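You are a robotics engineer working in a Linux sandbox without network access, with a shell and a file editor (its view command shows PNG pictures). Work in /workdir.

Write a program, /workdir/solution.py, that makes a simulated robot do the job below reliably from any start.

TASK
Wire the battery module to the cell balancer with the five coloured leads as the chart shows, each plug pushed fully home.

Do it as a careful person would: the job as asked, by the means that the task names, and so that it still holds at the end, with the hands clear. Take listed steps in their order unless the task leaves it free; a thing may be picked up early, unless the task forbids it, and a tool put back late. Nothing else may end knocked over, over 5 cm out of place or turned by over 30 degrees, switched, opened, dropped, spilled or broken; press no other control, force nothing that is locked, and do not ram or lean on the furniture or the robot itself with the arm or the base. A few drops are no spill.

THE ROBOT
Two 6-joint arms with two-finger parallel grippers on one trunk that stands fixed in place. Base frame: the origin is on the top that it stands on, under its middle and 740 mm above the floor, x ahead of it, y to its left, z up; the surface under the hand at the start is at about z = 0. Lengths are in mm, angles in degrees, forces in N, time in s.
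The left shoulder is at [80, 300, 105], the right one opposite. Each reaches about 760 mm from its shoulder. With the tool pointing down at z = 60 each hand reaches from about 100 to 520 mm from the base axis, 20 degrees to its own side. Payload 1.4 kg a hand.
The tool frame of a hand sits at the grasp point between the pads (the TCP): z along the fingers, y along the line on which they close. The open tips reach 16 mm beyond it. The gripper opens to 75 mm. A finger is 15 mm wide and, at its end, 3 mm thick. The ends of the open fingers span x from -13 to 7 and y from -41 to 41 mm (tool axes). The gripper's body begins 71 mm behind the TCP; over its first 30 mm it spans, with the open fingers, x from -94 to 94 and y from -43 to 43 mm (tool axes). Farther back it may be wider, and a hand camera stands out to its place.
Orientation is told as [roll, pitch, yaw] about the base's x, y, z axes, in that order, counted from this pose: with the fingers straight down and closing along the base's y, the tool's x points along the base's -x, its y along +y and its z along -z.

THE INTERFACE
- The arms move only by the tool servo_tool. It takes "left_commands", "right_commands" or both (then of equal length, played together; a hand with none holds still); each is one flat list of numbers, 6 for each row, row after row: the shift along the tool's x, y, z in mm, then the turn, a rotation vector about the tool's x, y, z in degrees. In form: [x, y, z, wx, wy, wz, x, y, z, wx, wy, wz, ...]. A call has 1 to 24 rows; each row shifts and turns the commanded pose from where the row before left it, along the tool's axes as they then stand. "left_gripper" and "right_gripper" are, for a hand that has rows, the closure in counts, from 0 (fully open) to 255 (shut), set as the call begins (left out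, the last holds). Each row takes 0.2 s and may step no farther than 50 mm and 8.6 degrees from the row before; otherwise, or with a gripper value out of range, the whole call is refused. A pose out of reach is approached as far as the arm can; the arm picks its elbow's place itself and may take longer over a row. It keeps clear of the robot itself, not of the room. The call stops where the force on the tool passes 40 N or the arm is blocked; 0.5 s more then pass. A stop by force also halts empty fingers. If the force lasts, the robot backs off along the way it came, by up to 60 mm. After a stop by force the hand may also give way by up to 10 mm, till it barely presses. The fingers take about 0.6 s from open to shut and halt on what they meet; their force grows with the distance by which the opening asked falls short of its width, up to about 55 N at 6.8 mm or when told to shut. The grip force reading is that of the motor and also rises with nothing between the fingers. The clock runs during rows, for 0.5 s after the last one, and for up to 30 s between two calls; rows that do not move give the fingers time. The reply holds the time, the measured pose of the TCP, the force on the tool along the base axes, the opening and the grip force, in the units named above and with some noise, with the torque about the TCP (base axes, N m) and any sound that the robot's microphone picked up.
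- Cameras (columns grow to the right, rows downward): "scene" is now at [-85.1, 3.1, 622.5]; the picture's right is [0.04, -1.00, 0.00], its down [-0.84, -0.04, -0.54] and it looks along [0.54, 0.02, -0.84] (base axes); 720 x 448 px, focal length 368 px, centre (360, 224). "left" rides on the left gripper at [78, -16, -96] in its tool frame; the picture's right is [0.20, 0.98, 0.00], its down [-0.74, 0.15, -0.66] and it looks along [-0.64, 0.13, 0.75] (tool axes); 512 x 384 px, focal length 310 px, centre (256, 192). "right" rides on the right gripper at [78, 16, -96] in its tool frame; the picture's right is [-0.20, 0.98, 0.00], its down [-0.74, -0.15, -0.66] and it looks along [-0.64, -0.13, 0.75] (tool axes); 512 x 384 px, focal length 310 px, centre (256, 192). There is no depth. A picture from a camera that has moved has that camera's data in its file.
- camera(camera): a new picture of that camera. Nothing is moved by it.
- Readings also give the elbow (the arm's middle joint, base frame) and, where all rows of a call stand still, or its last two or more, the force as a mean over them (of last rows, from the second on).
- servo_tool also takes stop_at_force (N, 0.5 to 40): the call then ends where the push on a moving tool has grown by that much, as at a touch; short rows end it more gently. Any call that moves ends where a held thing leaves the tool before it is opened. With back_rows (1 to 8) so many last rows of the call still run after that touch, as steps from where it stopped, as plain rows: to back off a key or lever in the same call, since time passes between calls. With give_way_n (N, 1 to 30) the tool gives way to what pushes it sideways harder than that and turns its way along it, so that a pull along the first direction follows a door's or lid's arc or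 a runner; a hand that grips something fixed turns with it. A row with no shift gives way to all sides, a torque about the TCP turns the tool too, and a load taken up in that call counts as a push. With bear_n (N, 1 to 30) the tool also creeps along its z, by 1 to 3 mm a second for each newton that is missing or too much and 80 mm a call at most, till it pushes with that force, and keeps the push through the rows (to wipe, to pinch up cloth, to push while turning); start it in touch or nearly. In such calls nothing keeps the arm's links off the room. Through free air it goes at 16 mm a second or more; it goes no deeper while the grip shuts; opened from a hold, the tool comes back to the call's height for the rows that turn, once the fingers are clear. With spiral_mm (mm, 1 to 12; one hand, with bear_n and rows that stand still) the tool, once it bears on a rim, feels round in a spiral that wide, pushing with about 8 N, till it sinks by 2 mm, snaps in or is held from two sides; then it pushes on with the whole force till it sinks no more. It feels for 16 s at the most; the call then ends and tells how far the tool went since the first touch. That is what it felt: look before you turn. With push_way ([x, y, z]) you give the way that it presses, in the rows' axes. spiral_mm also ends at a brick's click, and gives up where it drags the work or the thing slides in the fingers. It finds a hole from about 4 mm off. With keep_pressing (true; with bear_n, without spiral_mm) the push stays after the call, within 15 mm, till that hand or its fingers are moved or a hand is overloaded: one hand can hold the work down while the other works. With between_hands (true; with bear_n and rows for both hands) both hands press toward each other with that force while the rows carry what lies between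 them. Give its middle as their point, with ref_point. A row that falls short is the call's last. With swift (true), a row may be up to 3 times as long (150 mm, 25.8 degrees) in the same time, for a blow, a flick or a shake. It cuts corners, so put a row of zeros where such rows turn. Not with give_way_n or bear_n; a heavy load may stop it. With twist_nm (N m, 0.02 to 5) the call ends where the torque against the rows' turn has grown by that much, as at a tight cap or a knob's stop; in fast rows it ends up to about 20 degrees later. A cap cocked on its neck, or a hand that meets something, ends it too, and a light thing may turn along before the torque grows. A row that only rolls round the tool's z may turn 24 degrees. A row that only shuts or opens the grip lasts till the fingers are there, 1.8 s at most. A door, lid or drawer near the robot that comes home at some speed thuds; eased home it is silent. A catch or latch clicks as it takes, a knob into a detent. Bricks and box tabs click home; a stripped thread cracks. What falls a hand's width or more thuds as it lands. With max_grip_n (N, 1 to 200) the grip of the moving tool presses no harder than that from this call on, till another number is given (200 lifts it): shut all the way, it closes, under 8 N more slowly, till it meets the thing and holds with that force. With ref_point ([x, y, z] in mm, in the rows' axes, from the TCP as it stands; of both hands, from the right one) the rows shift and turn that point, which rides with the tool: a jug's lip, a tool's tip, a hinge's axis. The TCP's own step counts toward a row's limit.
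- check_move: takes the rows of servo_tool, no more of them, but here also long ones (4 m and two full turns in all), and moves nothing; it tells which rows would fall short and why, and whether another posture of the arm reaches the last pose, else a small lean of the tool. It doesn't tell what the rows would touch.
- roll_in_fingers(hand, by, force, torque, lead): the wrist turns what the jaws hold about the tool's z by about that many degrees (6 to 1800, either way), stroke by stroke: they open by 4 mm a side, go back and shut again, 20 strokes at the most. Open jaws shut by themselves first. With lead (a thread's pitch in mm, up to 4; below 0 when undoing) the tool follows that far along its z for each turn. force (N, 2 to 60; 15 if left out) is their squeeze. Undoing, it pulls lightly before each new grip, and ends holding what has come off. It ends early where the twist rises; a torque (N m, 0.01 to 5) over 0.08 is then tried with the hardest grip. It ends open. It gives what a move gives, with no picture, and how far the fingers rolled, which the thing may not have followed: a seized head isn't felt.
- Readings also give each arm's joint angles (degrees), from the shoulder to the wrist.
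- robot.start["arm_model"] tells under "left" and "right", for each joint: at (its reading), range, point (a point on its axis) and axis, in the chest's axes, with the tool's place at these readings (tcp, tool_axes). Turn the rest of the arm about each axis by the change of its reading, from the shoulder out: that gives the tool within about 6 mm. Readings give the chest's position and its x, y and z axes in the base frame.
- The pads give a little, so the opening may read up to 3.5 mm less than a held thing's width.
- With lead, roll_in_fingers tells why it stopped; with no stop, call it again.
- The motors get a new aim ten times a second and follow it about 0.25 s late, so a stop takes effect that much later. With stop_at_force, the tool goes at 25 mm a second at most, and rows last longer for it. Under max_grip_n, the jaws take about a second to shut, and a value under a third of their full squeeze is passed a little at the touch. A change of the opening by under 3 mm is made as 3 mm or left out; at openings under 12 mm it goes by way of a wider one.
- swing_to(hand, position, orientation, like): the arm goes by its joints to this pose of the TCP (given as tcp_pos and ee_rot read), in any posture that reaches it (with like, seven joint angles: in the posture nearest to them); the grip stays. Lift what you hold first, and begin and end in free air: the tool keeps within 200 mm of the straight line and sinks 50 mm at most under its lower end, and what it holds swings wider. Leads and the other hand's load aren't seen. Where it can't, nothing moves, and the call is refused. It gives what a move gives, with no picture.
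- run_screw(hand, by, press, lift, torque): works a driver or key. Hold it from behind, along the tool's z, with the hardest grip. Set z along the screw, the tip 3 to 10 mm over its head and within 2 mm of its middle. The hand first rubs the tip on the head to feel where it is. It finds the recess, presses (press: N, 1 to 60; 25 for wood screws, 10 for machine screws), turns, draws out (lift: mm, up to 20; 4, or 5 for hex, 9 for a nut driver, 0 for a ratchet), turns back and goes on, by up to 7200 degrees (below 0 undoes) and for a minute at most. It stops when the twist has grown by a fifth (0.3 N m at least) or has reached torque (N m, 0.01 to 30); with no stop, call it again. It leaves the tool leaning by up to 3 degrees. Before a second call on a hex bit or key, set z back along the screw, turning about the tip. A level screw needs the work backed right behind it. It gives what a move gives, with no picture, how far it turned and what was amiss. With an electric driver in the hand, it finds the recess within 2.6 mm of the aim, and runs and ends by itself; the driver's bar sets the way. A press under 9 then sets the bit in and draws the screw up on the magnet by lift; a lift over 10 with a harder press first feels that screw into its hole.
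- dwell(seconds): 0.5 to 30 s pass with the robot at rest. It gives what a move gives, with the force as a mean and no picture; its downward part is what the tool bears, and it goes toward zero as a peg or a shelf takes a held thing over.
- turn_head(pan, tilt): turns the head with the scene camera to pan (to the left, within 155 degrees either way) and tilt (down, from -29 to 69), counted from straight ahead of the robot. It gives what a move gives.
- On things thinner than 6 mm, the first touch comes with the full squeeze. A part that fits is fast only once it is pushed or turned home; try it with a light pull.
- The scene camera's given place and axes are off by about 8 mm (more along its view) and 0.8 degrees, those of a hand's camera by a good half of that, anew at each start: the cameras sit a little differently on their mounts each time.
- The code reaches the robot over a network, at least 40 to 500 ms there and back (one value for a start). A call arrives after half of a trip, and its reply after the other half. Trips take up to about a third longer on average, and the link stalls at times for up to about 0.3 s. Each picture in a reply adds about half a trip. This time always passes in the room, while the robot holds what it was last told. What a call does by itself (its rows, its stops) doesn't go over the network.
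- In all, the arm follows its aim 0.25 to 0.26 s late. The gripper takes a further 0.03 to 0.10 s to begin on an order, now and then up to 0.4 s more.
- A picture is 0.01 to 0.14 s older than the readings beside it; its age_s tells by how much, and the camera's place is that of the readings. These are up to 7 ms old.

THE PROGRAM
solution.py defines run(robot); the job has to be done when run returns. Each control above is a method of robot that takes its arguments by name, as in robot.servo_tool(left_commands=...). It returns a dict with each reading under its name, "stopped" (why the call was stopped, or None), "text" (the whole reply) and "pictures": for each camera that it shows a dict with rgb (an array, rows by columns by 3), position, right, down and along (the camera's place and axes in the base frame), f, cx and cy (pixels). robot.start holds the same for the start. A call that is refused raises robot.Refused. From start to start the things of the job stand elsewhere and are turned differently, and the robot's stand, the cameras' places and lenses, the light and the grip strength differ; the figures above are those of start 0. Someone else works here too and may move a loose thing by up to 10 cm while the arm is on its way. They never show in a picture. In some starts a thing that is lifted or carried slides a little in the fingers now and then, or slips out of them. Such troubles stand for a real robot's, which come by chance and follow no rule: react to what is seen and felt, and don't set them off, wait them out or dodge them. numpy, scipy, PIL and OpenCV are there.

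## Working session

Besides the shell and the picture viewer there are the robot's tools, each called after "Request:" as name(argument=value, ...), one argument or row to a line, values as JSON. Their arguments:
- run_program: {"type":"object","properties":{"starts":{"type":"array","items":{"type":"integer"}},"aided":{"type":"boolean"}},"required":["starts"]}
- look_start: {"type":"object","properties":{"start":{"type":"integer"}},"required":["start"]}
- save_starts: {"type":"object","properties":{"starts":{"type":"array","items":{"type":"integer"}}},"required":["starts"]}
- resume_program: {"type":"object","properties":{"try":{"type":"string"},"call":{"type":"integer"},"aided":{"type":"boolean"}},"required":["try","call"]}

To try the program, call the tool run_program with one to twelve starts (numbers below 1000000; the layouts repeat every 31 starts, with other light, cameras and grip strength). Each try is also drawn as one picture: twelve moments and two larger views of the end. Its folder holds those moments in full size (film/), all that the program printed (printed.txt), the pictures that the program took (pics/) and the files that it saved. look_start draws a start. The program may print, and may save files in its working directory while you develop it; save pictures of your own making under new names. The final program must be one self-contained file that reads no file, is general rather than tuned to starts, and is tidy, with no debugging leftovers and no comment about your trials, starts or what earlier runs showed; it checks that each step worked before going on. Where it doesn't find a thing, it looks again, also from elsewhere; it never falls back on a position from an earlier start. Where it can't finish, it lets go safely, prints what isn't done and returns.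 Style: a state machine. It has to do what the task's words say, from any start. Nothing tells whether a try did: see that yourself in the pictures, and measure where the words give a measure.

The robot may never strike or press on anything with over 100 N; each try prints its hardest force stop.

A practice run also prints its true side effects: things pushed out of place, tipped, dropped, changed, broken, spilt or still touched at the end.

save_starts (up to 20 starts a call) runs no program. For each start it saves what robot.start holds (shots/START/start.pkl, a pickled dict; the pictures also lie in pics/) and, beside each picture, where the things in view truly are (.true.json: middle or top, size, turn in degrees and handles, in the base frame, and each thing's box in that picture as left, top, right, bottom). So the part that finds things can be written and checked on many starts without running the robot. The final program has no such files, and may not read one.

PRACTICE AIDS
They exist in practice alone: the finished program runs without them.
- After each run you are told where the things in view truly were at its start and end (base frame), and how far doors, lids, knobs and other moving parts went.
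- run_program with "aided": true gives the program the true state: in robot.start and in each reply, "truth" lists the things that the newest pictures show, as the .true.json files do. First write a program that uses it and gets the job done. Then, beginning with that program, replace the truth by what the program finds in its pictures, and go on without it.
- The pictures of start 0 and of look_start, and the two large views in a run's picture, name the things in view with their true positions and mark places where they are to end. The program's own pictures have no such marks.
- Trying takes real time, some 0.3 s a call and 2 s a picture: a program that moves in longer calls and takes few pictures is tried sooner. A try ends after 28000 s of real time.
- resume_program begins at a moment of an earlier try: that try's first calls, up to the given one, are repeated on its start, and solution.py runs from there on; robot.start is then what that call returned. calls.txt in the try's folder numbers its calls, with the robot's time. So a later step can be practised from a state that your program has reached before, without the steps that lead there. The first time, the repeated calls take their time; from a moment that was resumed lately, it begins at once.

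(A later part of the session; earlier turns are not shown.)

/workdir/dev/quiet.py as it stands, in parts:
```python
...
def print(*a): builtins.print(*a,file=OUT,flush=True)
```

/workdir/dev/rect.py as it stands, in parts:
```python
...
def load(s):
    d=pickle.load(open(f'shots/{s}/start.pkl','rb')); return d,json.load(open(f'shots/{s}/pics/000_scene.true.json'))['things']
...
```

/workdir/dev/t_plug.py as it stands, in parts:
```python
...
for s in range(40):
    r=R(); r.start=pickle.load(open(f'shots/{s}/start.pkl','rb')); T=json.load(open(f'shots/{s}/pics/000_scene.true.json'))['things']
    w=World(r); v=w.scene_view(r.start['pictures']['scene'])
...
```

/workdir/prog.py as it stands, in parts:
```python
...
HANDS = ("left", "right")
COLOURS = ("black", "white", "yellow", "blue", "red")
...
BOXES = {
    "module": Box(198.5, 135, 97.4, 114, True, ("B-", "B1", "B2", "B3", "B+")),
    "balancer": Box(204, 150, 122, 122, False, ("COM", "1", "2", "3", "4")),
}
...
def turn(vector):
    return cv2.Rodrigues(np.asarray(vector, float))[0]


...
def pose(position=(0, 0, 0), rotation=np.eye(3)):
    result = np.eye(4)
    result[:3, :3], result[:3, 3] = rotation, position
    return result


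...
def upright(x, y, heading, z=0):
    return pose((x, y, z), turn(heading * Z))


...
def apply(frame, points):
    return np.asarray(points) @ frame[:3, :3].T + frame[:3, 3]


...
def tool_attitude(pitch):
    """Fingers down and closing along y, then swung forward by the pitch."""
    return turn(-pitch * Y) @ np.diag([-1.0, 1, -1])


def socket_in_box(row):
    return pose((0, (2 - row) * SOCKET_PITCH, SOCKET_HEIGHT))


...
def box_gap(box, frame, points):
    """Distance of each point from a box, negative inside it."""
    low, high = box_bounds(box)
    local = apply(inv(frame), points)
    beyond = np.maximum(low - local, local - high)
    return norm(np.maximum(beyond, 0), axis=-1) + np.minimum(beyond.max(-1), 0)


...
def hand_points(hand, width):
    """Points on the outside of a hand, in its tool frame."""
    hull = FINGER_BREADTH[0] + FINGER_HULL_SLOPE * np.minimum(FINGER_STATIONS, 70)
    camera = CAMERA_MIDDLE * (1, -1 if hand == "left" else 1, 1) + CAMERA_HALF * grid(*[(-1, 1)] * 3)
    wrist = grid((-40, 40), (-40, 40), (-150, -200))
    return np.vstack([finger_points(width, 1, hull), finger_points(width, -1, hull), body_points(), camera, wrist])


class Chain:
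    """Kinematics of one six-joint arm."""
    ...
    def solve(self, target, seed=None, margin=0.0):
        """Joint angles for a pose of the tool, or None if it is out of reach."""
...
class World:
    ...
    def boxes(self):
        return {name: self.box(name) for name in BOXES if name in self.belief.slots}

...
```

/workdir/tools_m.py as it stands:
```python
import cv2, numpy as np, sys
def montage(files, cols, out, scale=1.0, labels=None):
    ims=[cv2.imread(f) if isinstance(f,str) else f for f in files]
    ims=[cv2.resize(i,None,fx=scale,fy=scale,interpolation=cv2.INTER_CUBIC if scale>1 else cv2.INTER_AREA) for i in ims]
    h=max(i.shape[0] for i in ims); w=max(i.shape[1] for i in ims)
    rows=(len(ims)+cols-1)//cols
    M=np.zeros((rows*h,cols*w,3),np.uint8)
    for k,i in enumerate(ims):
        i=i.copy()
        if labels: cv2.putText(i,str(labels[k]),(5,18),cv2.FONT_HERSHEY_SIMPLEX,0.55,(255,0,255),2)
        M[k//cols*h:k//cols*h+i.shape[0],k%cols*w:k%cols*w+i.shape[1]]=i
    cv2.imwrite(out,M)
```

View /workdir/start0/pics/000_scene.png

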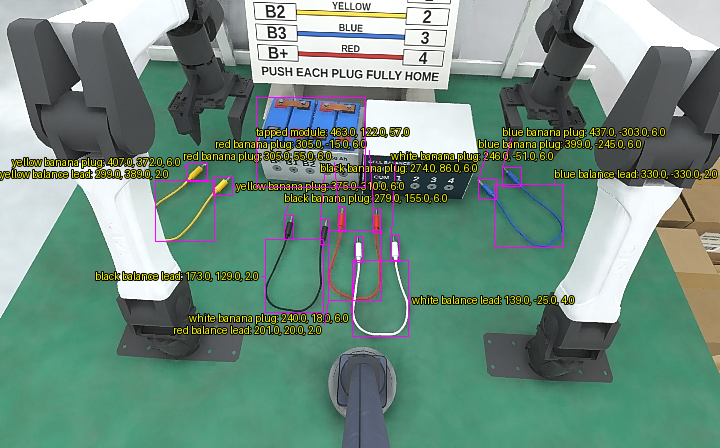

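```bash
cd /workdir && cat > dev/layouts.py <<'E'
import sys,pickle,json; sys.path.insert(0,'.')
from prog import *; from tools_m import montage
B=pickle.load(open('tmp/boxes.pkl','rb')); ims=[]
COL=dict(black=(0,0,0),white=(255,255,255),yellow=(0,220,255),blue=(255,80,0),red=(0,0,255))
def px(p): return (int(250-p[1]*.5),int(340-p[0]*.5))
for s in range(31):
    im=np.full((340,500,3),(110,150,90),np.uint8); T=json.load(open(f'shots/{s}/pics/000_scene.true.json'))['things']
    for n,F in zip(BOXES,B[s]):
        b=BOXES[n]; cv2.fillConvexPoly(im,np.array([px(p) for p in apply(F,[(0,-b.width/2,0),(0,b.width/2,0),(b.depth,b.width/2,0),(b.depth,-b.width/2,0)])]),(180,180,180) if n=='module' else (70,70,70))
        for r in range(5): cv2.circle(im,px((F@socket_in_box(r))[:3,3]),3,COL[COLOURS[r]],-1)
    for t in T:
        c=t['name'].split()[0]
        if 'plug' in t['name']:
            g=upright(*t['centre'][:2],radians(t['yaw']+90),6)@pose((9.5,0,0))
            cv2.line(im,px(apply(g,(0,0,0))),px(apply(g,(-28,0,0))),COL[c],5); cv2.line(im,px(apply(g,(18,0,0))),px(apply(g,(0,0,0))),COL[c],1)
        elif 'lead' in t['name']: cv2.circle(im,px(t['centre']),3,COL[c],1)
    for p in((80,300),(80,-300)): cv2.circle(im,px(p),20,(50,50,50),2)
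    cv2.circle(im,px((10,0)),25,(50,50,50),2)
    ims.append(im)
montage(ims[:16],4,'tmp/a.png',.9,list(range(16))); montage(ims[16:],4,'tmp/b.png',.9,list(range(16,31)))
E
python3 dev/layouts.py; cat shots/0/pics/000_scene.true.json | head -c 1500; python3 -c "
import pickle; s=pickle.load(open('shots/0/start.pkl','rb')); print(s.keys()); print(s['arm_model']['left'])"
```

```text
{"time_s": 0.0, "things": [{"name": "black balance lead", "centre": [173.0, 129.0, 2.0], "corners": [[119.0, 102.0, 2.0], [248.0, 88.0, 6.0], [254.0, 158.0, 6.0], [131.0, 170.0, 2.0]], "top_z": 6.0, "box": [265, 239, 323, 312]}, {"name": "black banana plug", "centre": [279.0, 155.0, 6.0], "size": [12.0, 12.0, 55.0], "yaw": -95.0, "tilt": 90, "foot_top_z": [0.0, 12.0], "box": [284, 215, 293, 239]}, {"name": "black banana plug", "centre": [274.0, 86.0, 6.0], "size": [12.0, 12.0, 55.0], "yaw": -95.0, "tilt": 90, "foot_top_z": [0.0, 12.0], "box": [320, 219, 328, 244]}, {"name": "white balance lead", "centre": [139.0, -25.0, 4.0], "corners": [[91.0, 9.0, 5.0], [90.0, -61.0, 2.0], [220.0, -53.0, 6.0], [214.0, 16.0, 6.0]], "top_z": 6.0, "box": [352, 260, 408, 336]}, {"name": "white banana plug", "centre": [240.0, 18.0, 6.0], "size": [12.0, 12.0, 55.0], "yaw": -85.0, "tilt": 90, "foot_top_z": [-1.0, 13.0], "box": [355, 236, 362, 262]}, {"name": "white banana plug", "centre": [246.0, -51.0, 6.0], "size": [12.0, 12.0, 55.0], "yaw": -85.0, "tilt": 90, "foot_top_z": [0.0, 12.0], "box": [391, 235, 399, 261]}, {"name": "yellow balance lead", "centre": [299.0, 389.0, 2.0], "corners": [[241.0, 376.0, 2.0], [353.0, 322.0, 6.0], [385.0, 384.0, 6.0], [269.0, 438.0, 2.0]], "top_z": 6.0, "box": [155, 180, 214, 241]}, {"name": "yellow banana plug", "centre": [407.0, 372.0, 6.0], "size": [12.0, 12.0, 55.0], "yaw":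 -117.0, "tilt": 90, "foot_top_z": [0.0, 12.0], "box": [187, 163, 207, 181]}, {"name":dict_keys(['stopped', 'text', 'time', 'left_tcp_pos', 'left_ee_rot', 'left_contact_force', 'left_wrist_torque', 'left_width', 'left_finger_force', 'left_joint angles', 'left_elbow', 'right_tcp_pos', 'right_ee_rot', 'right_contact_force', 'right_wrist_torque', 'right_width', 'right_finger_force', 'right_joint angles', 'right_elbow', 'chest position', 'chest axes', 'head pan, tilt', 'pictures', 'arm_model'])
{'at': [0.49, 25.08, 0.0, 76.13, 79.14, 89.35, 0.59], 'range': [[-148.0, 173.0], [-88.0, 118.0], [0.0, 0.0], [2.0, 175.0], [-88.0, 88.0], [2.0, 178.0], [-118.0, 118.0]], 'point': [[60.0, 300.0, -40.9], [80.0, 299.8, 0.0], [80.0, 299.8, 0.0], [191.9, 298.9, 239.1], [443.9, 296.7, 250.4], [482.9, 296.4, 176.1], [443.2, 296.3, 141.1]], 'axis': [[0.0, 0.0, -1.0], [0.0085, 1.0, 0.0], [0.0, 0.0, 0.0], [0.0085, 1.0, 0.0], [0.0085, 1.0, 0.0], [0.9999, -0.0085, -0.006], [0.0061, 0.0113, 0.9999]], 'slides': [False, False, False, False, False, False, False], 'tcp': [398.4, 294.8, 10.4], 'tool_axes': [[-1.0, -0.0017, 0.0061], [-0.0018, 0.9999, -0.0112], [-0.0061, -0.0113, -0.9999]]}
```

View /workdir/tmp/a.png

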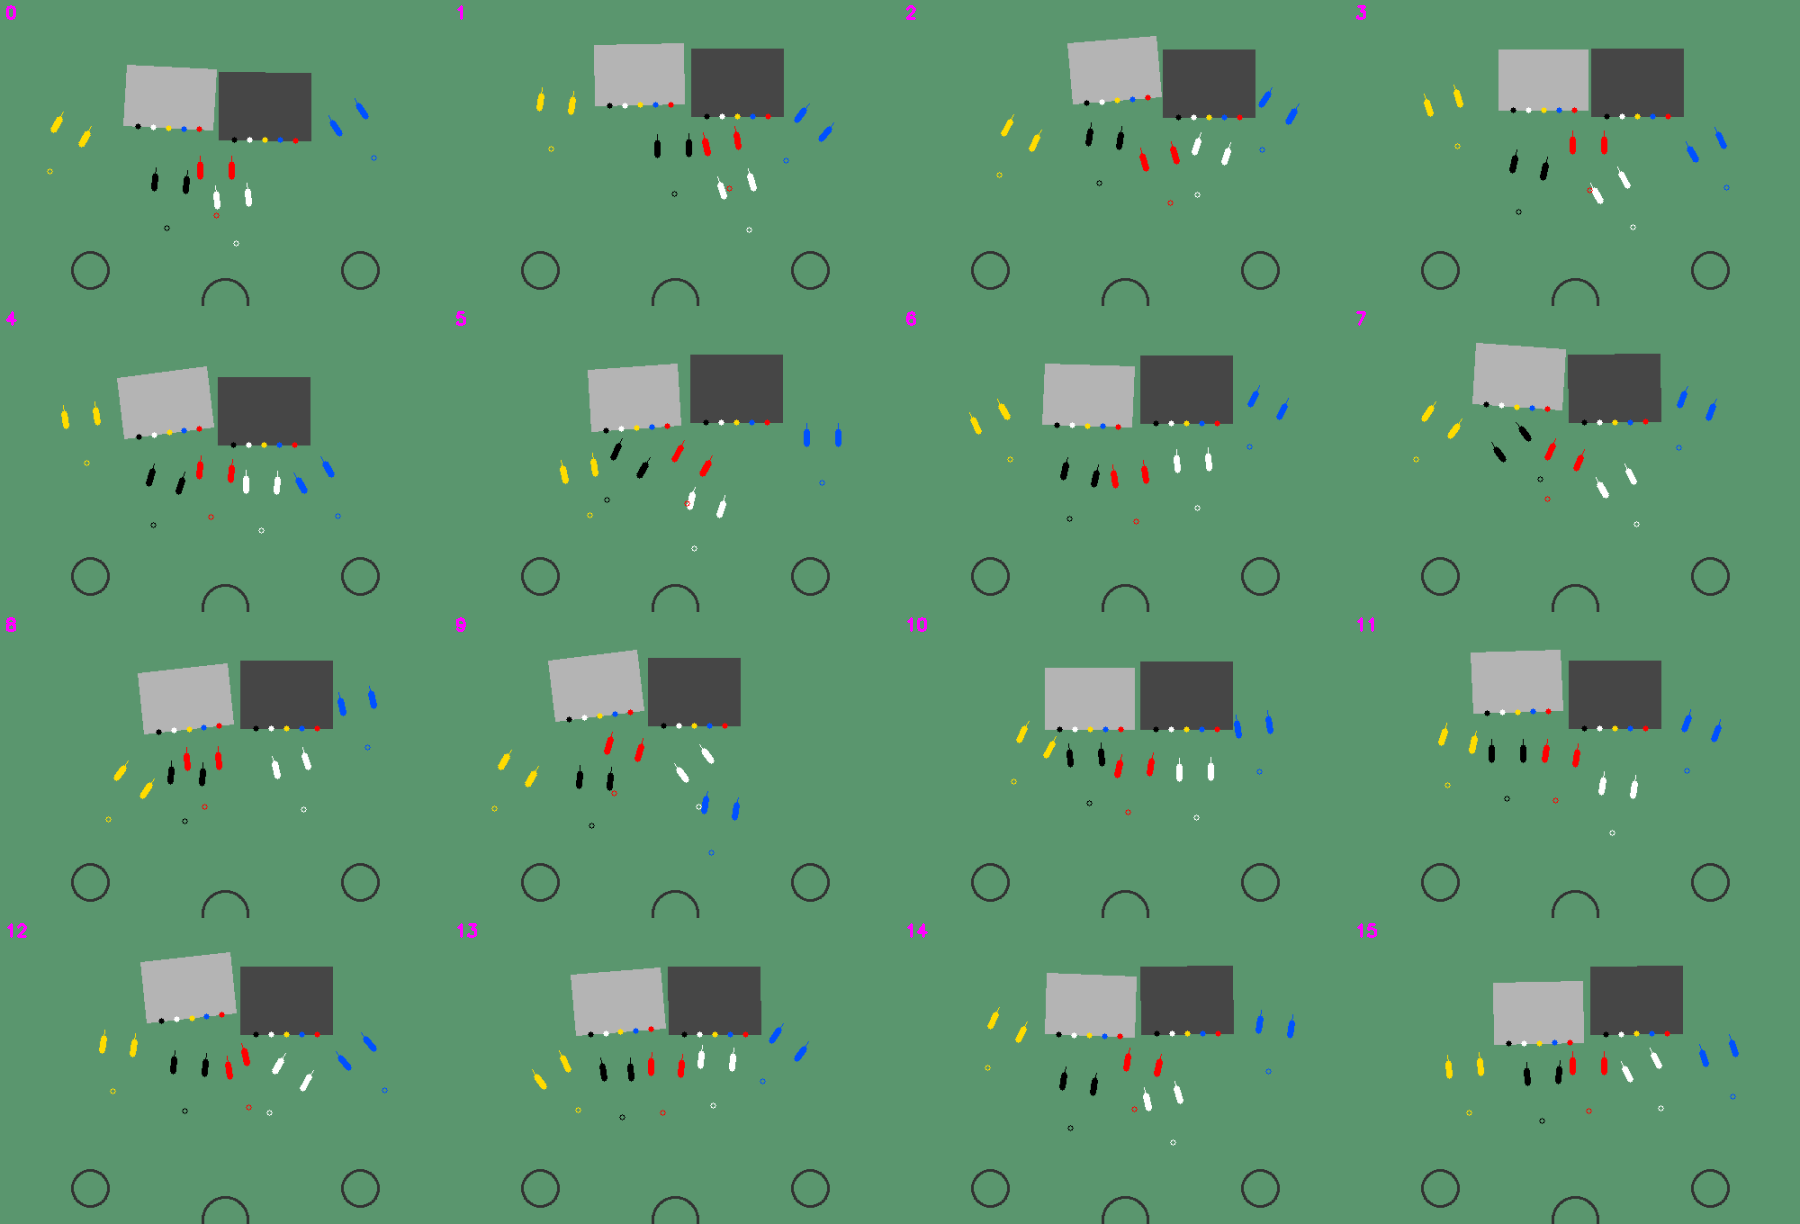

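View /workdir/tmp/b.png

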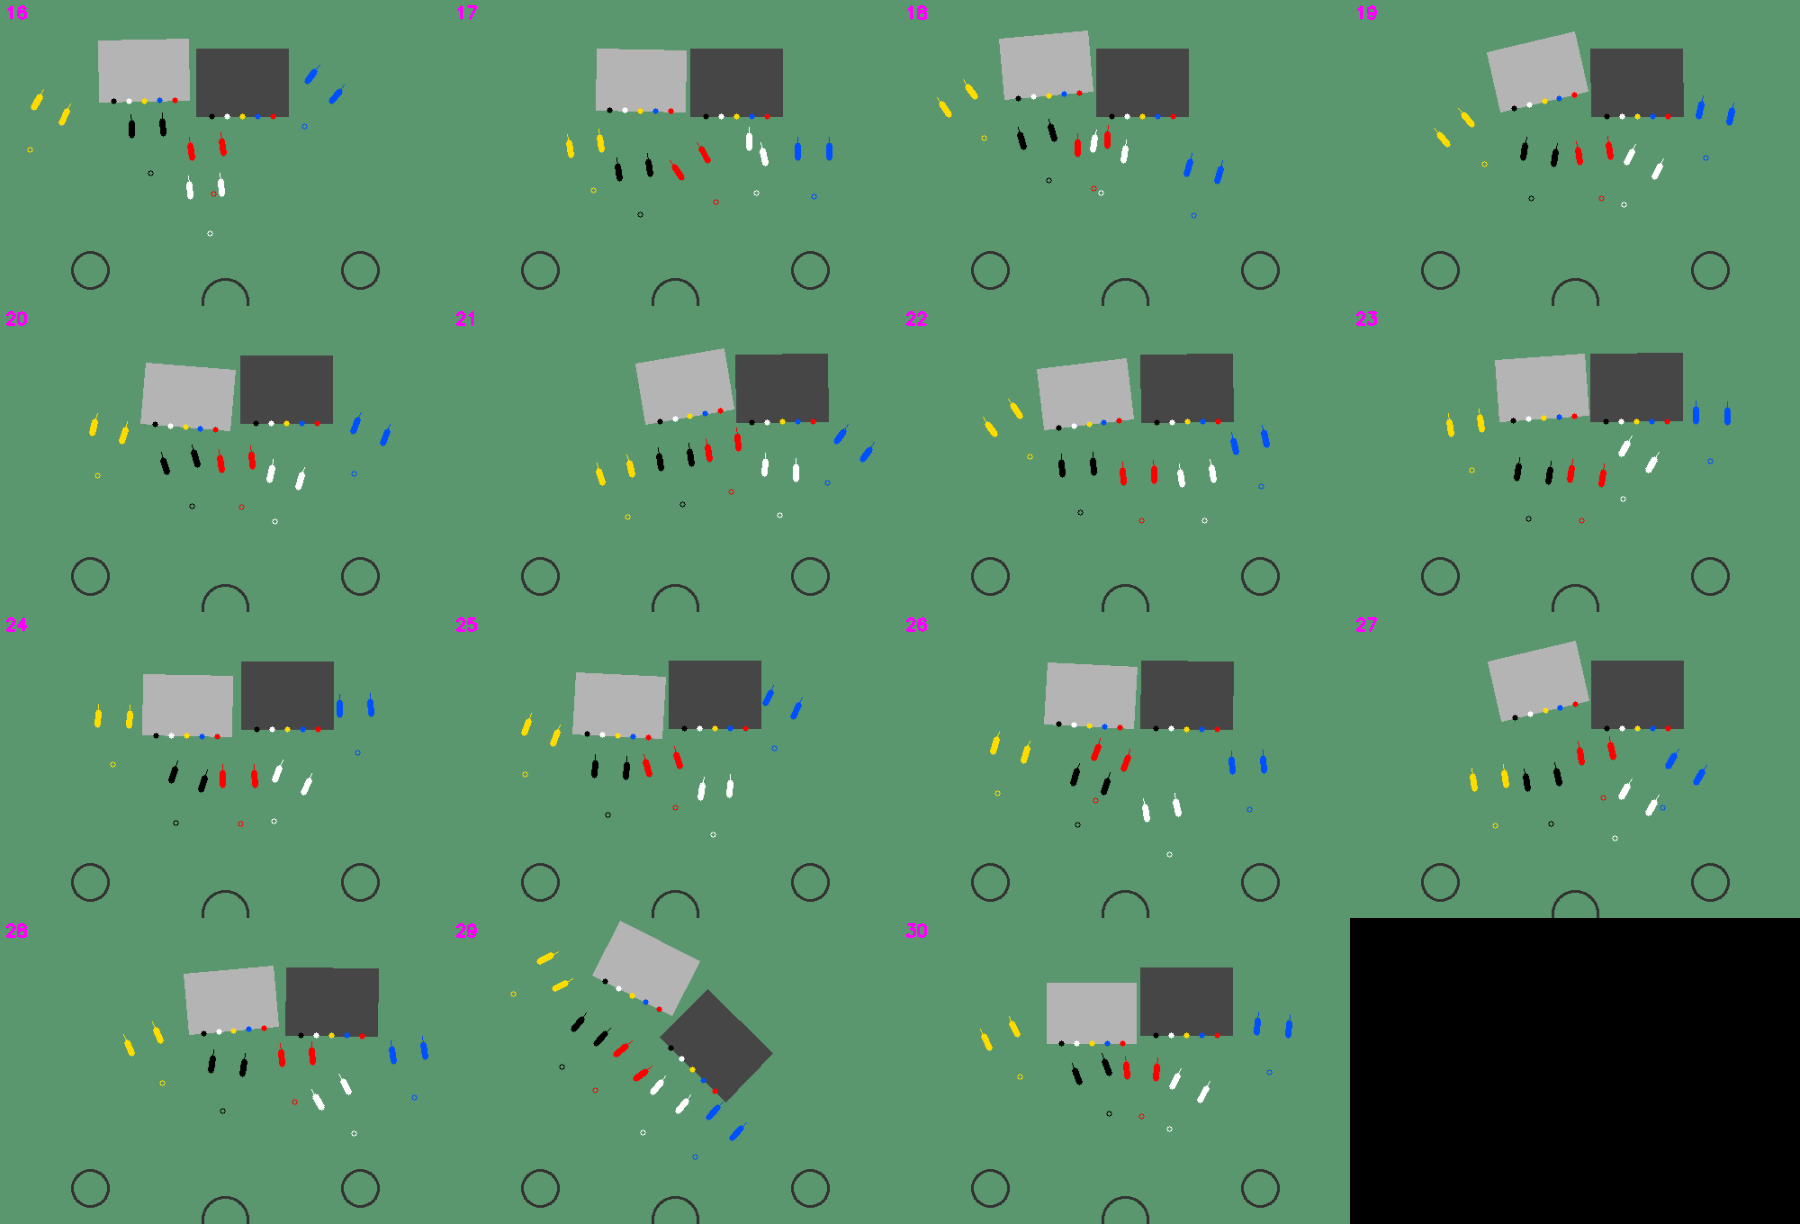

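```bash
cd /workdir && cat > dev/reach.py <<'E'
import sys,pickle,json; sys.path.insert(0,'.')
from prog import *
np.set_printoptions(suppress=True,linewidth=170,precision=0)
B=pickle.load(open('tmp/boxes.pkl','rb'))
def grasp(pitch,lean=0): return pose(rotation=turn(lean*X))@pose((-24,0,8.8),tool_attitude(pitch))
def test(ch,hand,T,boxes,w):
    q=ch.solve(T,None,radians(3))
    if q is None: return '.'
    P=apply(T,hand_points(hand,w)); g=min(box_gap(BOXES[n],F,P).min() for n,F in boxes.items())
    return 'c' if g<3 else hand[0].upper()
for s in range(31):
    st=pickle.load(open(f'shots/{s}/start.pkl','rb')); T=json.load(open(f'shots/{s}/pics/000_scene.true.json'))['things']
    ch={h:Chain(st,h) for h in HANDS}; boxes=dict(zip(BOXES,B[s])); line=f'{s:2d} '
    for c in ('yellow','black','red','white','blue'):
        G=sorted([upright(*t['centre'][:2],radians(t['yaw']+90),6)@pose((9.5,0,0)) for t in T if t['name']==c+' banana plug'],key=lambda g:-g[1,3])
        line+=c[:3]+' '+' '.join(''.join(test(ch[h],h,g@grasp(radians(44)),boxes,23) for h in HANDS) for g in G)+' > '
        line+=' '.join(''.join(min(test(ch[h],h,boxes[n]@socket_in_box(COLOURS.index(c))@pose((x,0,0))@grasp(radians(44)),boxes,11) for x in (-45,0)) for h in HANDS) for n in BOXES)+' | '
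    print(line)
E
time python3 dev/reach.py
```

```text
 0 yel L. L. > LR LR | bla LR LR > L. LR | red LR LR > LR LR | whi LR LR > LR LR | blu .R .R > LR LR | 
 1 yel L. L. > LR LR | bla LR LR > LR LR | red LR LR > LR .R | whi .R .R > LR LR | blu .c .R > LR LR | 
 2 yel L. L. > LR .R | bla LR LR > LR LR | red LR LR > LR .R | whi LR LR > LR LR | blu .c .R > LR .R | 
 3 yel L. L. > LR LR | bla LR LR > LR LR | red LR LR > LR .R | whi .R .R > LR LR | blu .R .R > LR LR | 
 4 yel L. L. > LR LR | bla LR LR > LR LR | red LR LR > LR LR | whi LR LR > LR LR | blu .R .R > LR LR | 
 5 yel LR LR > LR LR | bla L. LR > LR LR | red LR LR > LR .R | whi LR LR > LR LR | blu .R .R > LR LR | 
 6 yel L. L. > LR LR | bla LR LR > LR LR | red LR LR > LR .R | whi LR LR > LR LR | blu .c .R > LR LR | 
 7 yel L. L. > LR LR | bla LR LR > L. LR | red LR LR > LR LR | whi .R .R > L. LR | blu .c .R > LR LR | 
 8 yel L. L. > LR LR | bla LR LR > LR LR | red LR LR > LR .R | whi LR .R > LR LR | blu .c .R > LR LR | 
 9 yel L. L. > LR LR | bla L. LR > L. LR | red LR LR > LR LR | whi .R .R > L. LR | blu LR LR > LR LR | 
10 yel L. L. > LR LR | bla LR LR > LR LR | red LR LR > LR .R | whi LR LR > LR LR | blu .c .R > LR LR | 
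11 yel L. L. > LR LR | bla LR LR > L. LR | red LR LR > LR LR | whi LR LR > LR LR | blu .R .R > LR LR | 
12 yel L. L. > LR LR | bla LR LR > LR LR | red LR LR > LR .R | whi LR LR > LR LR | blu .R .R > LR LR | 
13 yel L. LR > LR LR | bla LR LR > LR LR | red LR LR > LR LR | whi LR LR > LR LR | blu cc .R > LR LR | 
14 yel L. L. > LR LR | bla LR LR > LR LR | red LR LR > LR .R | whi LR LR > LR LR | blu .R .R > LR LR | 
15 yel L. LR > LR LR | bla LR LR > LR LR | red LR LR > LR .R | whi .R .R > LR LR | blu .R .R > LR LR | 
16 yel L. L. > L. LR | bla L. LR > L. LR | red LR LR > LR LR | whi LR LR > L. LR | blu cc .R > LR LR | 
17 yel L. LR > LR LR | bla LR LR > LR LR | red .R .R > LR .R | whi LR .R > LR LR | blu .R .R > LR LR | 
18 yel L. L. > LR LR | bla LR LR > L. LR | red LR LR > LR LR | whi LR LR > L. LR | blu LR LR > LR LR | 
19 yel L. LR > LR LR | bla LR LR > LR LR | red LR LR > LR .R | whi LR LR > LR LR | blu .c .R > LR LR | 
20 yel L. L. > LR LR | bla LR LR > LR LR | red LR LR > LR .R | whi LR LR > LR LR | blu .R .R > LR LR | 
21 yel LR LR > LR .R | bla LR LR > LR LR | red LR LR > LR .R | whi LR .R > LR .R | blu .R .R > LR .R | 
22 yel L. c. > LR LR | bla LR LR > LR LR | red LR LR > LR .R | whi LR .R > LR LR | blu .R .R > LR LR | 
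23 yel L. L. > LR LR | bla LR LR > LR LR | red LR LR > LR .R | whi LR LR > LR LR | blu .c .R > LR LR | 
24 yel L. c. > LR LR | bla LR LR > LR LR | red LR LR > LR .R | whi LR LR > LR LR | blu .c .R > LR LR | 
25 yel L. L. > LR LR | bla LR LR > L. LR | red LR LR > LR LR | whi LR LR > LR LR | blu .c .c > LR LR | 
26 yel L. L. > LR LR | bla LR LR > LR LR | red LR LR > LR .R | whi .R .R > LR LR | blu .R .R > LR LR | 
27 yel LR LR > LR LR | bla LR LR > LR LR | red LR LR > LR .R | whi LR LR > LR LR | blu LR LR > LR LR | 
28 yel LR LR > LR .R | bla LR LR > LR LR | red LR .R > LR .R | whi .R .R > LR .R | blu .R .R > LR .R | 
29 yel L. L. > L. L. | bla L. L. > L. L. | red L. L. > LR L. | whi LR LR > L. L. | blu L. L. > L. L. | 
30 yel L. L. > LR LR | bla LR LR > LR LR | red LR LR > LR .R | whi LR LR > LR LR | blu .R .R > LR LR | 
real	0m6.198s
user	0m5.991s
sys	0m0.137s
```

```bash
cd /workdir && python3 -c "
from tools_m import *
montage([f'shots/{s}/pics/000_scene.png' for s in (29,21,16,25,9,8)],2,'tmp/a.png',1.1,[29,21,16,25,9,8])"
```

```text
(no output)
```

View /workdir/tmp/a.png

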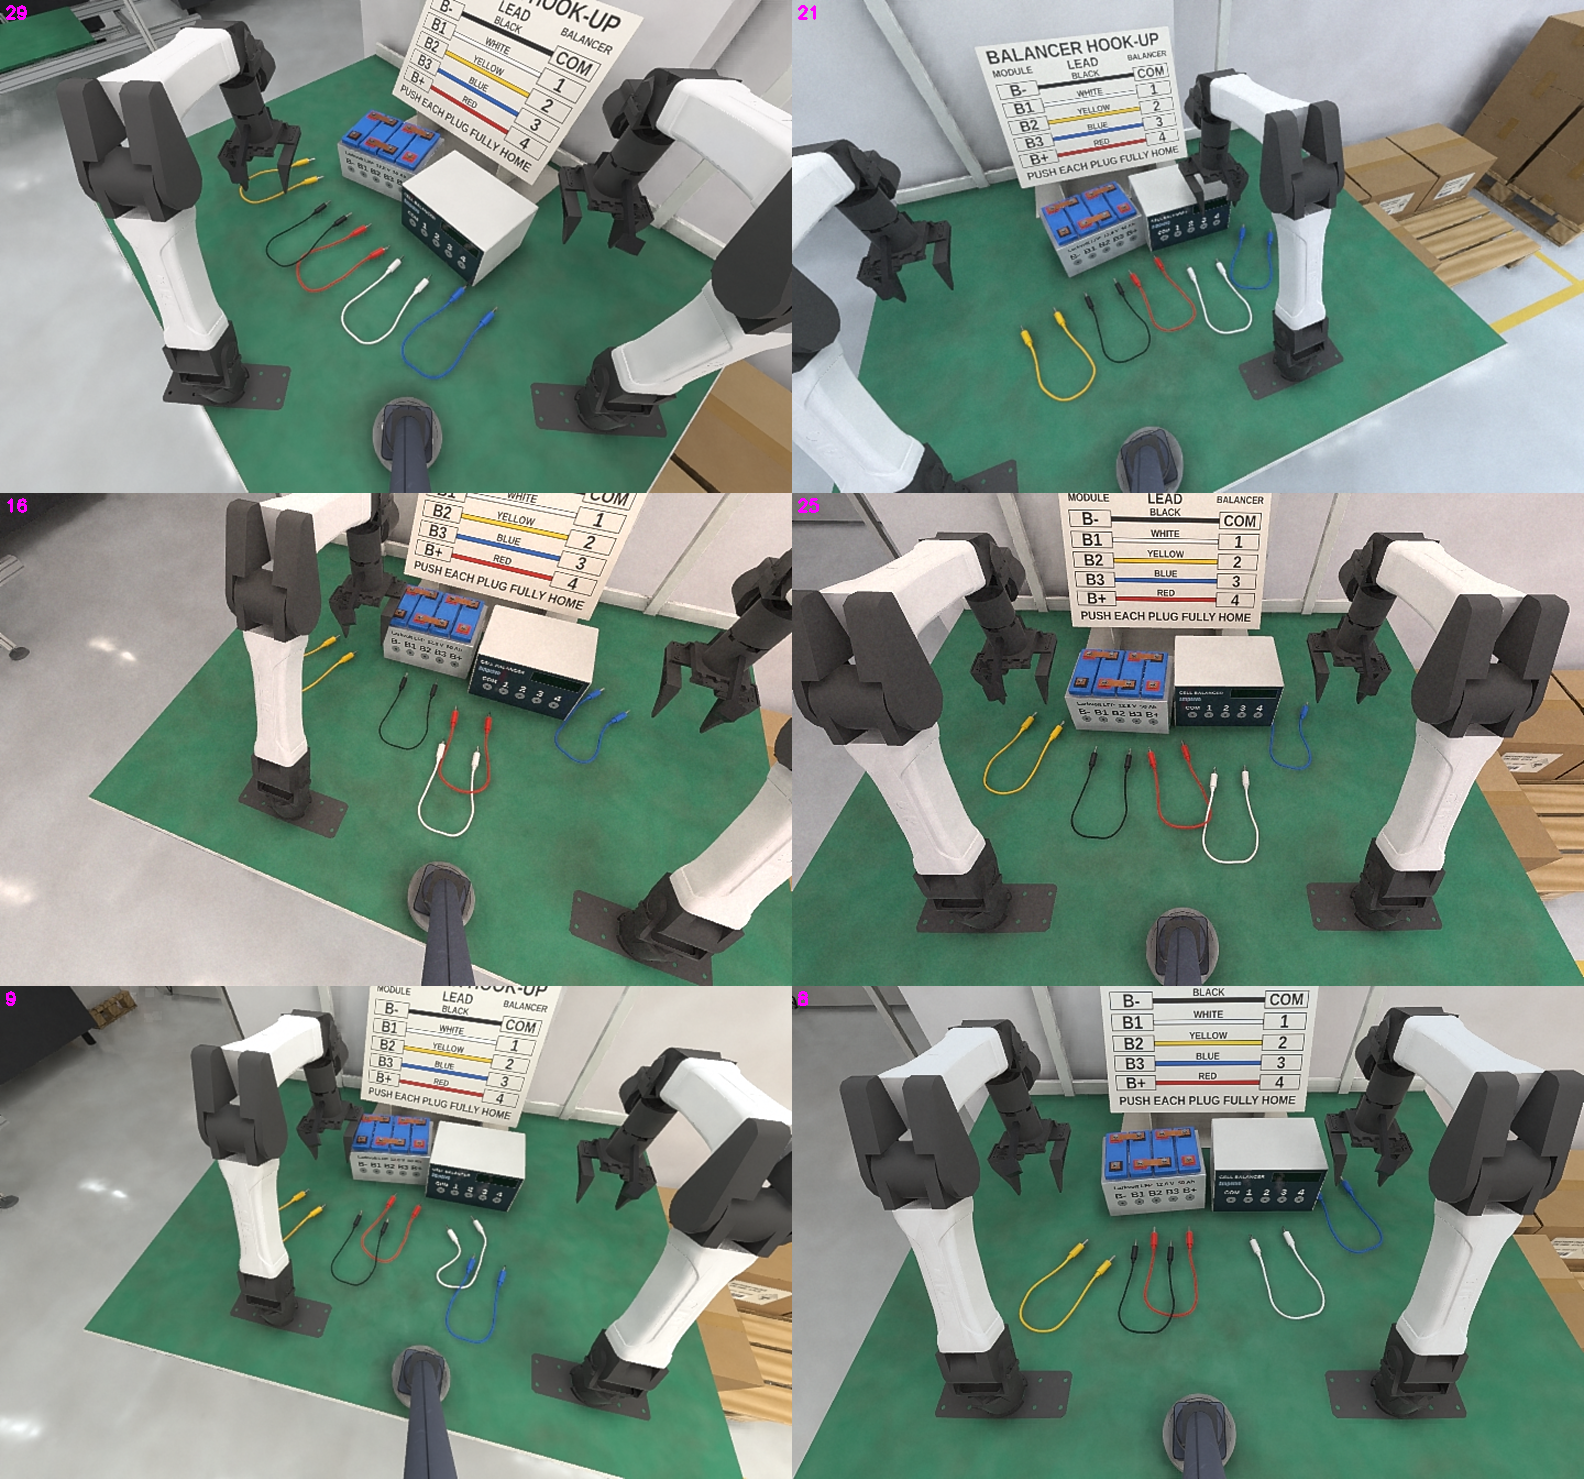

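```bash
cd /workdir && cat dev/d3.py dev/e6.py; cut -c1-230 runs/008_start0/out.txt 2>/dev/null | tail -60 || cut -c1-230 runs/008_start0/printed.txt | tail -60
```

```text
BAND=np.radians([.35,.7,.7,.55,.5,.4]); MID={'left':np.radians([0,.1,0,-.8,.3,-.1]),'right':np.radians([0,0,0,-.2,0,0])}
class D3(Dev2):
    def go(s,h,p,R,n=3,tol=.6,tag='go',F=None,**k):
        K=s.K[h]; p=np.array(p,float)
        for i in range(n):
            a,A=s.pose(h)
            if np.linalg.norm(a-p)<tol and np.degrees(np.linalg.norm(logR(A@R.T)))<.7 and F is None: break
            q=s.q(h); qd=K.ik(p,R,q)[0]; e=qd-q
            qc=qd+MID[h]+BAND*np.clip(e/np.radians(.1),-1,1)
            if F is not None: qc=qc+K.fk(qd,True)[2][:3].T@np.array(F)/1000/KP
            s.move(h,*K.fk(qc),tag=tag,hold=1,**k)
            a,A=s.pose(h); print('      left over',(a-p).round(1),np.degrees(logR(A@R.T)).round(1))
    def plug(s,col,near):
        T=[t for t in s.last['truth'] if t['name']==col+' banana plug']
        return min(T,key=lambda t:np.linalg.norm(np.array(t['centre'])[:2]-near[:2]))
    def mod(s): return [t for t in s.last['truth'] if t['name']=='tapped module'][0]
def run(robot):
    robot.start.update(ST)
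    d=D3(robot); d.cmd={h:(np.array(c[0]),np.array(c[1])) for h,c in CMD.items()}
    try:
        a=np.radians(-3); n=np.array([np.cos(a),np.sin(a),0]); p,A=d.pose('left'); p=p+[0,0.5,0]
        def show():
            t=d.plug('black',p+[20,0,0]); print('   >>',t['centre'],t['yaw'],t['tilt'],d.mod()['centre'],d.last.get('heard'),d.last['left_wrist_torque'])
        for dist,F in ((6,0),(10,4),(14,10),(16,16),(18,18),(18,20),(19,21),(19,22),(20,23),(20,24),(20,25),(20,26),(20,27),(20,28),(20,29),(20,30),(20,32)):
            print('--',dist,F)
            d.go('left',p+n*dist,A,n=1,F=n*F,tag='push',step=12); show()
            if d.last['stopped']: break
        for fz in (0,-6):
          for dist,F in ((20,20),(20,24),(20,26),(20,28),(20,30),(20,32),(20,34)):
            print('--',dist,F,fz)
            d.go('left',p+n*dist+[0,0,1.5],A,n=1,F=n*F+[0,0,fz],tag='push',step=25); show()
            if d.last['stopped']: break
    finally:
        d.save()
-- 20 24
push l t 36.2 at [378.8 192.9  56.5] [ -1.8 -47.6   1.2] err [ -85.9   14.5 -113.3] [ 9.9 28.4 -5. ] dq [ 1.4 -0.4  4.4 25.9 -4.3  0.3] F [-24.2, 1.5, 5.4] w 10.6 54.7  
      left over [1.4 1.7 2.8] [ 0.2 -0.6  0.6]
   >> [385.0, 194.0, 39.0] -93.0 91 [463.0, 122.0, 57.0] None [0.05, 0.48, 0.07]
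-- 20 25
push l t 37.3 at [379.  193.   56.5] [ -1.8 -47.7   1.2] err [ -88.    14.  -118.3] [10.4 29.5 -5.3] dq [ 1.5 -0.4  4.4 27.2 -4.5  0.4] F [-24.6, 2.1, 5.1] w 10.6 55.0  
      left over [1.6 1.8 2.8] [ 0.2 -0.7  0.6]
   >> [385.0, 194.0, 39.0] -93.0 91 [463.0, 122.0, 57.0] None [0.02, 0.47, 0.03]
-- 20 26
push l t 38.4 at [379.4 193.   56.6] [ -1.8 -47.8   1.3] err [ -89.9   14.4 -124.5] [10.8 30.3 -5.5] dq [ 1.5 -0.2  5.  27.5 -4.6  0.2] F [-26.1, 2.8, 4.7] w 10.6 54.5  
      left over [2.  1.8 2.9] [ 0.2 -0.8  0.7]
   >> [385.0, 194.0, 39.0] -93.0 91 [463.0, 122.0, 57.0] None [0.01, 0.38, 0.07]
-- 20 27
push l t 39.5 at [379.9 193.   56.9] [ -1.9 -47.8   1.3] err [ -91.8   13.5 -129.9] [11.1 31.5 -5.9] dq [ 1.7 -0.2  5.1 28.6 -4.9  0.3] F [-27.0, 3.2, 4.4] w 10.6 55.3  
      left over [2.5 1.8 3.2] [ 0.2 -0.8  0.6]
   >> [385.0, 194.0, 39.0] -93.0 91 [463.0, 122.0, 57.0] None [0.07, 0.42, 0.09]
-- 20 28
push l t 40.9 at [374.7 192.3  54.1] [ -1.7 -46.5   0.6] err [ -97.6   14.2 -136. ] [11.9 33.7 -6.7] dq [ 1.6 -0.4  5.  31.  -5.8  0.1] F [0.7, -1.0, -1.3] w 10.6 54.7 stopped in row 2 (left hand): the arm was blocked; the command
      left over [-2.7  1.1  0.4] [0.3 0.5 0.1]
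   >> [385.0, 194.0, 40.0] -93.0 90 [463.0, 122.0, 57.0] None [0.1, 0.2, 0.05]
-- 20 20 0
push l t 43.0 at [382.1 192.7  56.8] [ -2.1 -48.    1.4] err [ -77.6   13.8 -102.6] [ 8.6 24.7 -4.3] dq [ 1.1  0.1  4.9 21.2 -3.7  0.2] F [-19.4, 1.0, 1.0] w 10.6 55.3  
      left over [4.7 1.5 1.6] [ 0.  -1.   0.6]
   >> [389.0, 194.0, 40.0] -93.0 91 [463.0, 122.0, 57.0] snap [0.05, 0.45, 0.03]
-- 20 24 0
push l t 44.1 at [383.  192.7  57.5] [ -2.4 -48.3   1.7] err [ -79.7   15.6 -123.7] [10.8 28.7 -5.2] dq [ 0.8  1.5  4.8 24.  -4.5 -0.7] F [-15.8, 0.0, -1.3] w 10.6 54.5  
      left over [5.6 1.5 2.3] [-0.2 -1.3  0.7]
   >> [389.0, 194.0, 40.0] -93.0 91 [463.0, 122.0, 57.0] None [0.12, 0.52, 0.04]
-- 20 26 0
push l t 45.1 at [383.5 192.7  57.9] [ -2.4 -48.4   1.7] err [ -85.4   15.9 -140.1] [11.9 31.5 -5.7] dq [ 1.   1.6  5.8 26.  -4.9 -0.6] F [-18.7, 0.5, -1.7] w 10.6 55.3  
      left over [6.1 1.5 2.7] [-0.2 -1.4  0.7]
   >> [389.0, 194.0, 40.0] -93.0 91 [463.0, 122.0, 57.0] None [0.01, 0.54, 0.03]
-- 20 28 0
push l t 46.5 at [378.5 191.9  55. ] [ -2.3 -47.    1. ] err [ -93.5   14.1 -152.4] [13.  35.  -7.1] dq [ 1.2  1.6  5.9 29.6 -6.1 -0.6] F [-0.4, 0.1, -3.7] w 10.6 55.4 stopped in row 2 (left hand): the arm was blocked; the command
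      left over [ 1.1  0.7 -0.2] [-0.1 -0.   0.1]
   >> [389.0, 194.0, 40.0] -93.0 89 [463.0, 122.0, 57.0] None [0.09, 0.16, 0.04]
-- 20 20 -6
push l t 48.2 at [381.7 192.8  56.8] [ -2.5 -47.8   1.8] err [-55.4   8.7 -62.8] [ 5.4 17.3 -4.1] dq [ 0.6  0.1  2.2 15.7 -4.  -0.3] F [-15.9, 1.3, 5.9] w 10.6 54.8  
      left over [4.3 1.6 1.6] [-0.3 -0.8  0.7]
   >> [389.0, 194.0, 40.0] -93.0 89 [463.0, 122.0, 57.0] None [-0.01, 0.29, -0.08]
-- 20 24 -6
push l t 49.3 at [382.2 192.9  57.2] [ -2.5 -48.1   1.7] err [-66.7  11.7 -82.2] [ 6.9 21.5 -4. ] dq [ 0.8  0.1  2.9 19.5 -3.9  0.3] F [-17.4, 0.2, 4.8] w 10.6 54.9  
      left over [4.8 1.7 2. ] [-0.2 -1.1  0.6]
   >> [389.0, 194.0, 40.0] -93.0 90 [463.0, 122.0, 57.0] None [0.02, 0.26, 0.05]
-- 20 26 -6
push l t 50.4 at [382.7 192.9  57.3] [ -2.6 -48.2   2. ] err [ -76.3   14.3 -103.2] [ 8.9 25.  -4.7] dq [ 1.   0.3  4.6 21.5 -4.2 -0.4] F [-23.6, 3.2, -0.1] w 10.6 54.7  
      left over [5.3 1.7 2.1] [-0.3 -1.2  0.8]
   >> [389.0, 194.0, 40.0] -93.0 90 [463.0, 122.0, 57.0] None [-0.1, 0.06, 0.0]
-- 20 28 -6
push l t 51.5 at [382.9 192.9  57.6] [ -2.5 -48.3   1.9] err [ -80.8   13.4 -113. ] [ 9.2 27.2 -5. ] dq [ 1.1  0.2  4.9 23.5 -4.6  0.3] F [-22.8, 3.6, 0.6] w 10.6 54.8  
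      left over [5.5 1.7 2.4] [-0.2 -1.3  0.8]
   >> [389.0, 194.0, 40.0] -93.0 90 [463.0, 122.0, 57.0] None [-0.04, 0.22, 0.04]
-- 20 30 -6
push l t 52.5 at [383.2 193.   57.8] [ -2.5 -48.4   1.9] err [ -85.4   13.4 -124.6] [10.3 29.5 -5.6] dq [ 1.2  0.4  5.2 25.6 -5.  -0. ] F [-24.1, 2.2, 0.6] w 10.6 54.9  
      left over [5.8 1.8 2.6] [-0.2 -1.4  0.8]
   >> [389.0, 194.0, 40.0] -93.0 90 [463.0, 122.0, 57.0] None [0.01, 0.23, 0.08]
-- 20 32 -6
push l t 54.1 at [378.3 191.8  54.9] [ -2.5 -47.    1.3] err [ -95.3   12.1 -141. ] [11.6 33.4 -7.1] dq [ 1.6  0.4  5.8 29.1 -6.1 -0.1] F [1.7, -0.7, -3.5] w 10.6 55.0 stopped in row 2 (left hand): the arm was blocked; the command
      left over [ 0.9  0.6 -0.3] [-0.3 -0.   0.2]
   >> [389.0, 194.0, 40.0] -93.0 89 [463.0, 122.0, 57.0] None [0.1, 0.17, -0.01]
```

```bash
cd /workdir && df -h . | tail -1; ls runs/006_start0 runs/006_start0/pics | head -40; cat runs/006_start0/pics/$(ls runs/006_start0/pics | grep json | head -1); head -5 runs/006_start0/calls.txt; python3 - <<'E'
import pickle
L=pickle.load(open('runs/008_start0/log.pkl','rb'))
for t,r in L[1:]:
    if r.get('stopped') or r.get('heard'): print(r['text'][:900]); print(r['stopped'], r.get('heard'), list(r.keys())); print()
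E
```

```text
/dev/vda        252G  1.7G   80G   2% /
runs/006_start0:
calls.txt
film
film.png
log.pkl
out.txt
pics
printed.txt
solution.py

runs/006_start0/pics:
000_left.json
000_left.png
000_right.json
000_right.png
000_scene.json
000_scene.png
010_left.json
010_left.png
013_left.json
013_left.png
022_left.json
022_left.png
025_left.json
025_left.png
026_right.json
026_right.png
029_left.json
029_left.png
030_right.json
030_right.png
038_left.json
038_left.png
041_left.json
041_left.png
050_left.json
050_left.png
{"position": [320.4, 279.4, 212.7], "right": [-0.2059, 0.9785, -0.01], "down": [0.7423, 0.1629, 0.6499], "along": [0.6376, 0.1264, -0.7599], "f": 309.9, "cx": 256.0, "cy": 192.0, "age_s": 0.034}1 1.8 s servo_tool
2 3.7 s servo_tool
3 6.7 s servo_tool
4 8.6 s servo_tool
5 9.9 s servo_tool
time: 40.9
left_tcp_pos: [374.7, 192.3, 54.1]
left_ee_rot: [-1.7, -46.5, 0.6]
left_contact_force: [0.7, -1.0, -1.3]
left_wrist_torque: [0.1, 0.2, 0.05]
left_width: 10.6
left_finger_force: 54.7
left_joint angles: [24.8, -11.2, 0.0, 140.9, 6.2, 106.5, 18.0]
left_elbow: [32.0, 313.0, 364.0]
right_tcp_pos: [240.1, -151.6, 130.9]
right_ee_rot: [0.2, -39.6, 59.5]
right_contact_force: [-0.1, 0.1, 0.5]
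right_wrist_torque: [-0.03, 0.0, 0.01]
right_width: 0.0
right_finger_force: 35.9
right_joint angles: [30.9, -33.8, 0.0, 132.4, 45.5, 72.1, -22.8]
right_elbow: [-49.0, -364.9, 324.1]
left joints allow a turn about the tool's z of: [140.0, -100.0]
chest position: [-0.3, -0.0, 105.1]
chest axes: [[1.0, 0.0, 0.0], [0.0, 1.0, 0.0], [0.0, 0.0, 1.0]]
head pan, tilt: [2.4, 57.6]
stops so far: 1
stopped in row 2 (left hand): the arm was blocked; the commanded pose is now the measured one
stopped in row 2 (left hand): the arm was blocked; the commanded pose is now the measured one None ['stopped', 'text', 'time', 'left_tcp_pos', 'left_ee_rot', 'left_contact_force', 'left_wrist_torque', 'left_width', 'left_finger_force', 'left_joint angles', 'left_elbow', 'right_tcp_pos', 'right_ee_rot', 'right_contact_force', 'right_wrist_torque', 'right_width', 'right_finger_force', 'right_joint angles', 'right_elbow', "left joints allow a turn about the tool's z of", 'chest position', 'chest axes', 'head pan, tilt', 'stops so far', 'stopped in row 2 (left hand)', 'truth', 'pictures', 'cmd', 'state']

time: 43.0
left_tcp_pos: [382.1, 192.7, 56.8]
left_ee_rot: [-2.1, -48.0, 1.4]
left_contact_force: [-19.4, 1.0, 1.0]
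left_wrist_torque: [0.05, 0.45, 0.03]
left_width: 10.6
left_finger_force: 55.3
left_joint angles: [24.3, -10.6, 0.0, 140.8, 4.1, 106.8, 17.7]
left_elbow: [34.1, 312.0, 365.0]
right_tcp_pos: [240.1, -151.6, 130.9]
right_ee_rot: [0.2, -39.6, 59.5]
right_contact_force: [-0.8, -0.6, 0.1]
right_wrist_torque: [0.01, 0.0, -0.01]
right_width: 0.0
right_finger_force: 36.4
right_joint angles: [30.9, -33.8, 0.0, 132.4, 45.5, 72.1, -22.8]
right_elbow: [-49.0, -364.9, 324.1]
left joints allow a turn about the tool's z of: [130.0, -100.0]
chest position: [-0.3, -0.0, 105.1]
chest axes: [[1.0, 0.0, 0.0], [0.0, 1.0, 0.0], [0.0, 0.0, 1.0]]
head pan, tilt: [2.4, 57.6]
heard: snap
stops so far: 1
None snap ['stopped', 'text', 'time', 'left_tcp_pos', 'left_ee_rot', 'left_contact_force', 'left_wrist_torque', 'left_width', 'left_finger_force', 'left_joint angles', 'left_elbow', 'right_tcp_pos', 'right_ee_rot', 'right_contact_force', 'right_wrist_torque', 'right_width', 'right_finger_force', 'right_joint angles', 'right_elbow', "left joints allow a turn about the tool's z of", 'chest position', 'chest axes', 'head pan, tilt', 'heard', 'stops so far', 'truth', 'pictures', 'cmd', 'state']

time: 46.5
left_tcp_pos: [378.5, 191.9, 55.0]
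left_ee_rot: [-2.3, -47.0, 1.0]
left_contact_force: [-0.4, 0.1, -3.7]
left_wrist_torque: [0.09, 0.16, 0.04]
left_width: 10.6
left_finger_force: 55.4
left_joint angles: [24.4, -10.8, 0.0, 140.8, 5.2, 106.2, 17.8]
left_elbow: [33.1, 312.0, 363.9]
right_tcp_pos: [240.2, -151.7, 130.9]
right_ee_rot: [0.2, -39.6, 59.5]
right_contact_force: [-0.5, 0.6, -0.2]
right_wrist_torque: [0.02, 0.01, 0.02]
right_width: 0.0
right_finger_force: 36.0
right_joint angles: [30.9, -33.8, 0.0, 132.4, 45.5, 72.1, -22.8]
right_elbow: [-49.0, -364.9, 324.1]
left joints allow a turn about the tool's z of: [140.0, -100.0]
chest position: [-0.2, -0.0, 105.1]
chest axes: [[1.0, -0.0001, -0.0001], [0.0001, 1.0, 0.0], [0.0001, 0.0, 1.0]]
head pan, tilt: [2.4, 57.6]
stops so far: 2
stopped in row 2 (left hand): the arm was blocked; the commanded pose is now the measured one
stopped in row 2 (left hand): the arm was blocked; the commanded pose is now the measured one None ['stopped', 'text', 'time', 'left_tcp_pos', 'left_ee_rot', 'left_contact_force', 'left_wrist_torque', 'left_width', 'left_finger_force', 'left_joint angles', 'left_elbow', 'right_tcp_pos', 'right_ee_rot', 'right_contact_force', 'right_wrist_torque', 'right_width', 'right_finger_force', 'right_joint angles', 'right_elbow', "left joints allow a turn about the tool's z of", 'chest position', 'chest axes', 'head pan, tilt', 'stops so far', 'stopped in row 2 (left hand)', 'truth', 'pictures', 'cmd', 'state']

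time: 54.1
left_tcp_pos: [378.3, 191.8, 54.9]
left_ee_rot: [-2.5, -47.0, 1.3]
left_contact_force: [1.7, -0.7, -3.5]
left_wrist_torque: [0.1, 0.17, -0.01]
left_width: 10.6
left_finger_force: 55.0
left_joint angles: [24.5, -10.8, 0.0, 140.8, 5.2, 106.2, 18.0]
left_elbow: [33.1, 311.9, 363.9]
right_tcp_pos: [240.2, -151.7, 130.9]
right_ee_rot: [0.2, -39.6, 59.5]
right_contact_force: [0.6, 0.3, -0.1]
right_wrist_torque: [0.01, 0.0, 0.01]
right_width: 0.0
right_finger_force: 36.2
right_joint angles: [30.9, -33.8, 0.0, 132.4, 45.5, 72.1, -22.8]
right_elbow: [-49.0, -364.9, 324.1]
left joints allow a turn about the tool's z of: [140.0, -100.0]
chest position: [-0.2, -0.0, 105.1]
chest axes: [[1.0, -0.0001, -0.0001], [0.0001, 1.0, 0.0], [0.0001, 0.0, 1.0]]
head pan, tilt: [2.4, 57.6]
stops so far: 3
stopped in row 2 (left hand): the arm was blocked; the commanded pose is now the measured one
stopped in row 2 (left hand): the arm was blocked; the commanded pose is now the measured one None ['stopped', 'text', 'time', 'left_tcp_pos', 'left_ee_rot', 'left_contact_force', 'left_wrist_torque', 'left_width', 'left_finger_force', 'left_joint angles', 'left_elbow', 'right_tcp_pos', 'right_ee_rot', 'right_contact_force', 'right_wrist_torque', 'right_width', 'right_finger_force', 'right_joint angles', 'right_elbow', "left joints allow a turn about the tool's z of", 'chest position', 'chest axes', 'head pan, tilt', 'stops so far', 'stopped in row 2 (left hand)', 'truth', 'pictures', 'cmd', 'state']
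```

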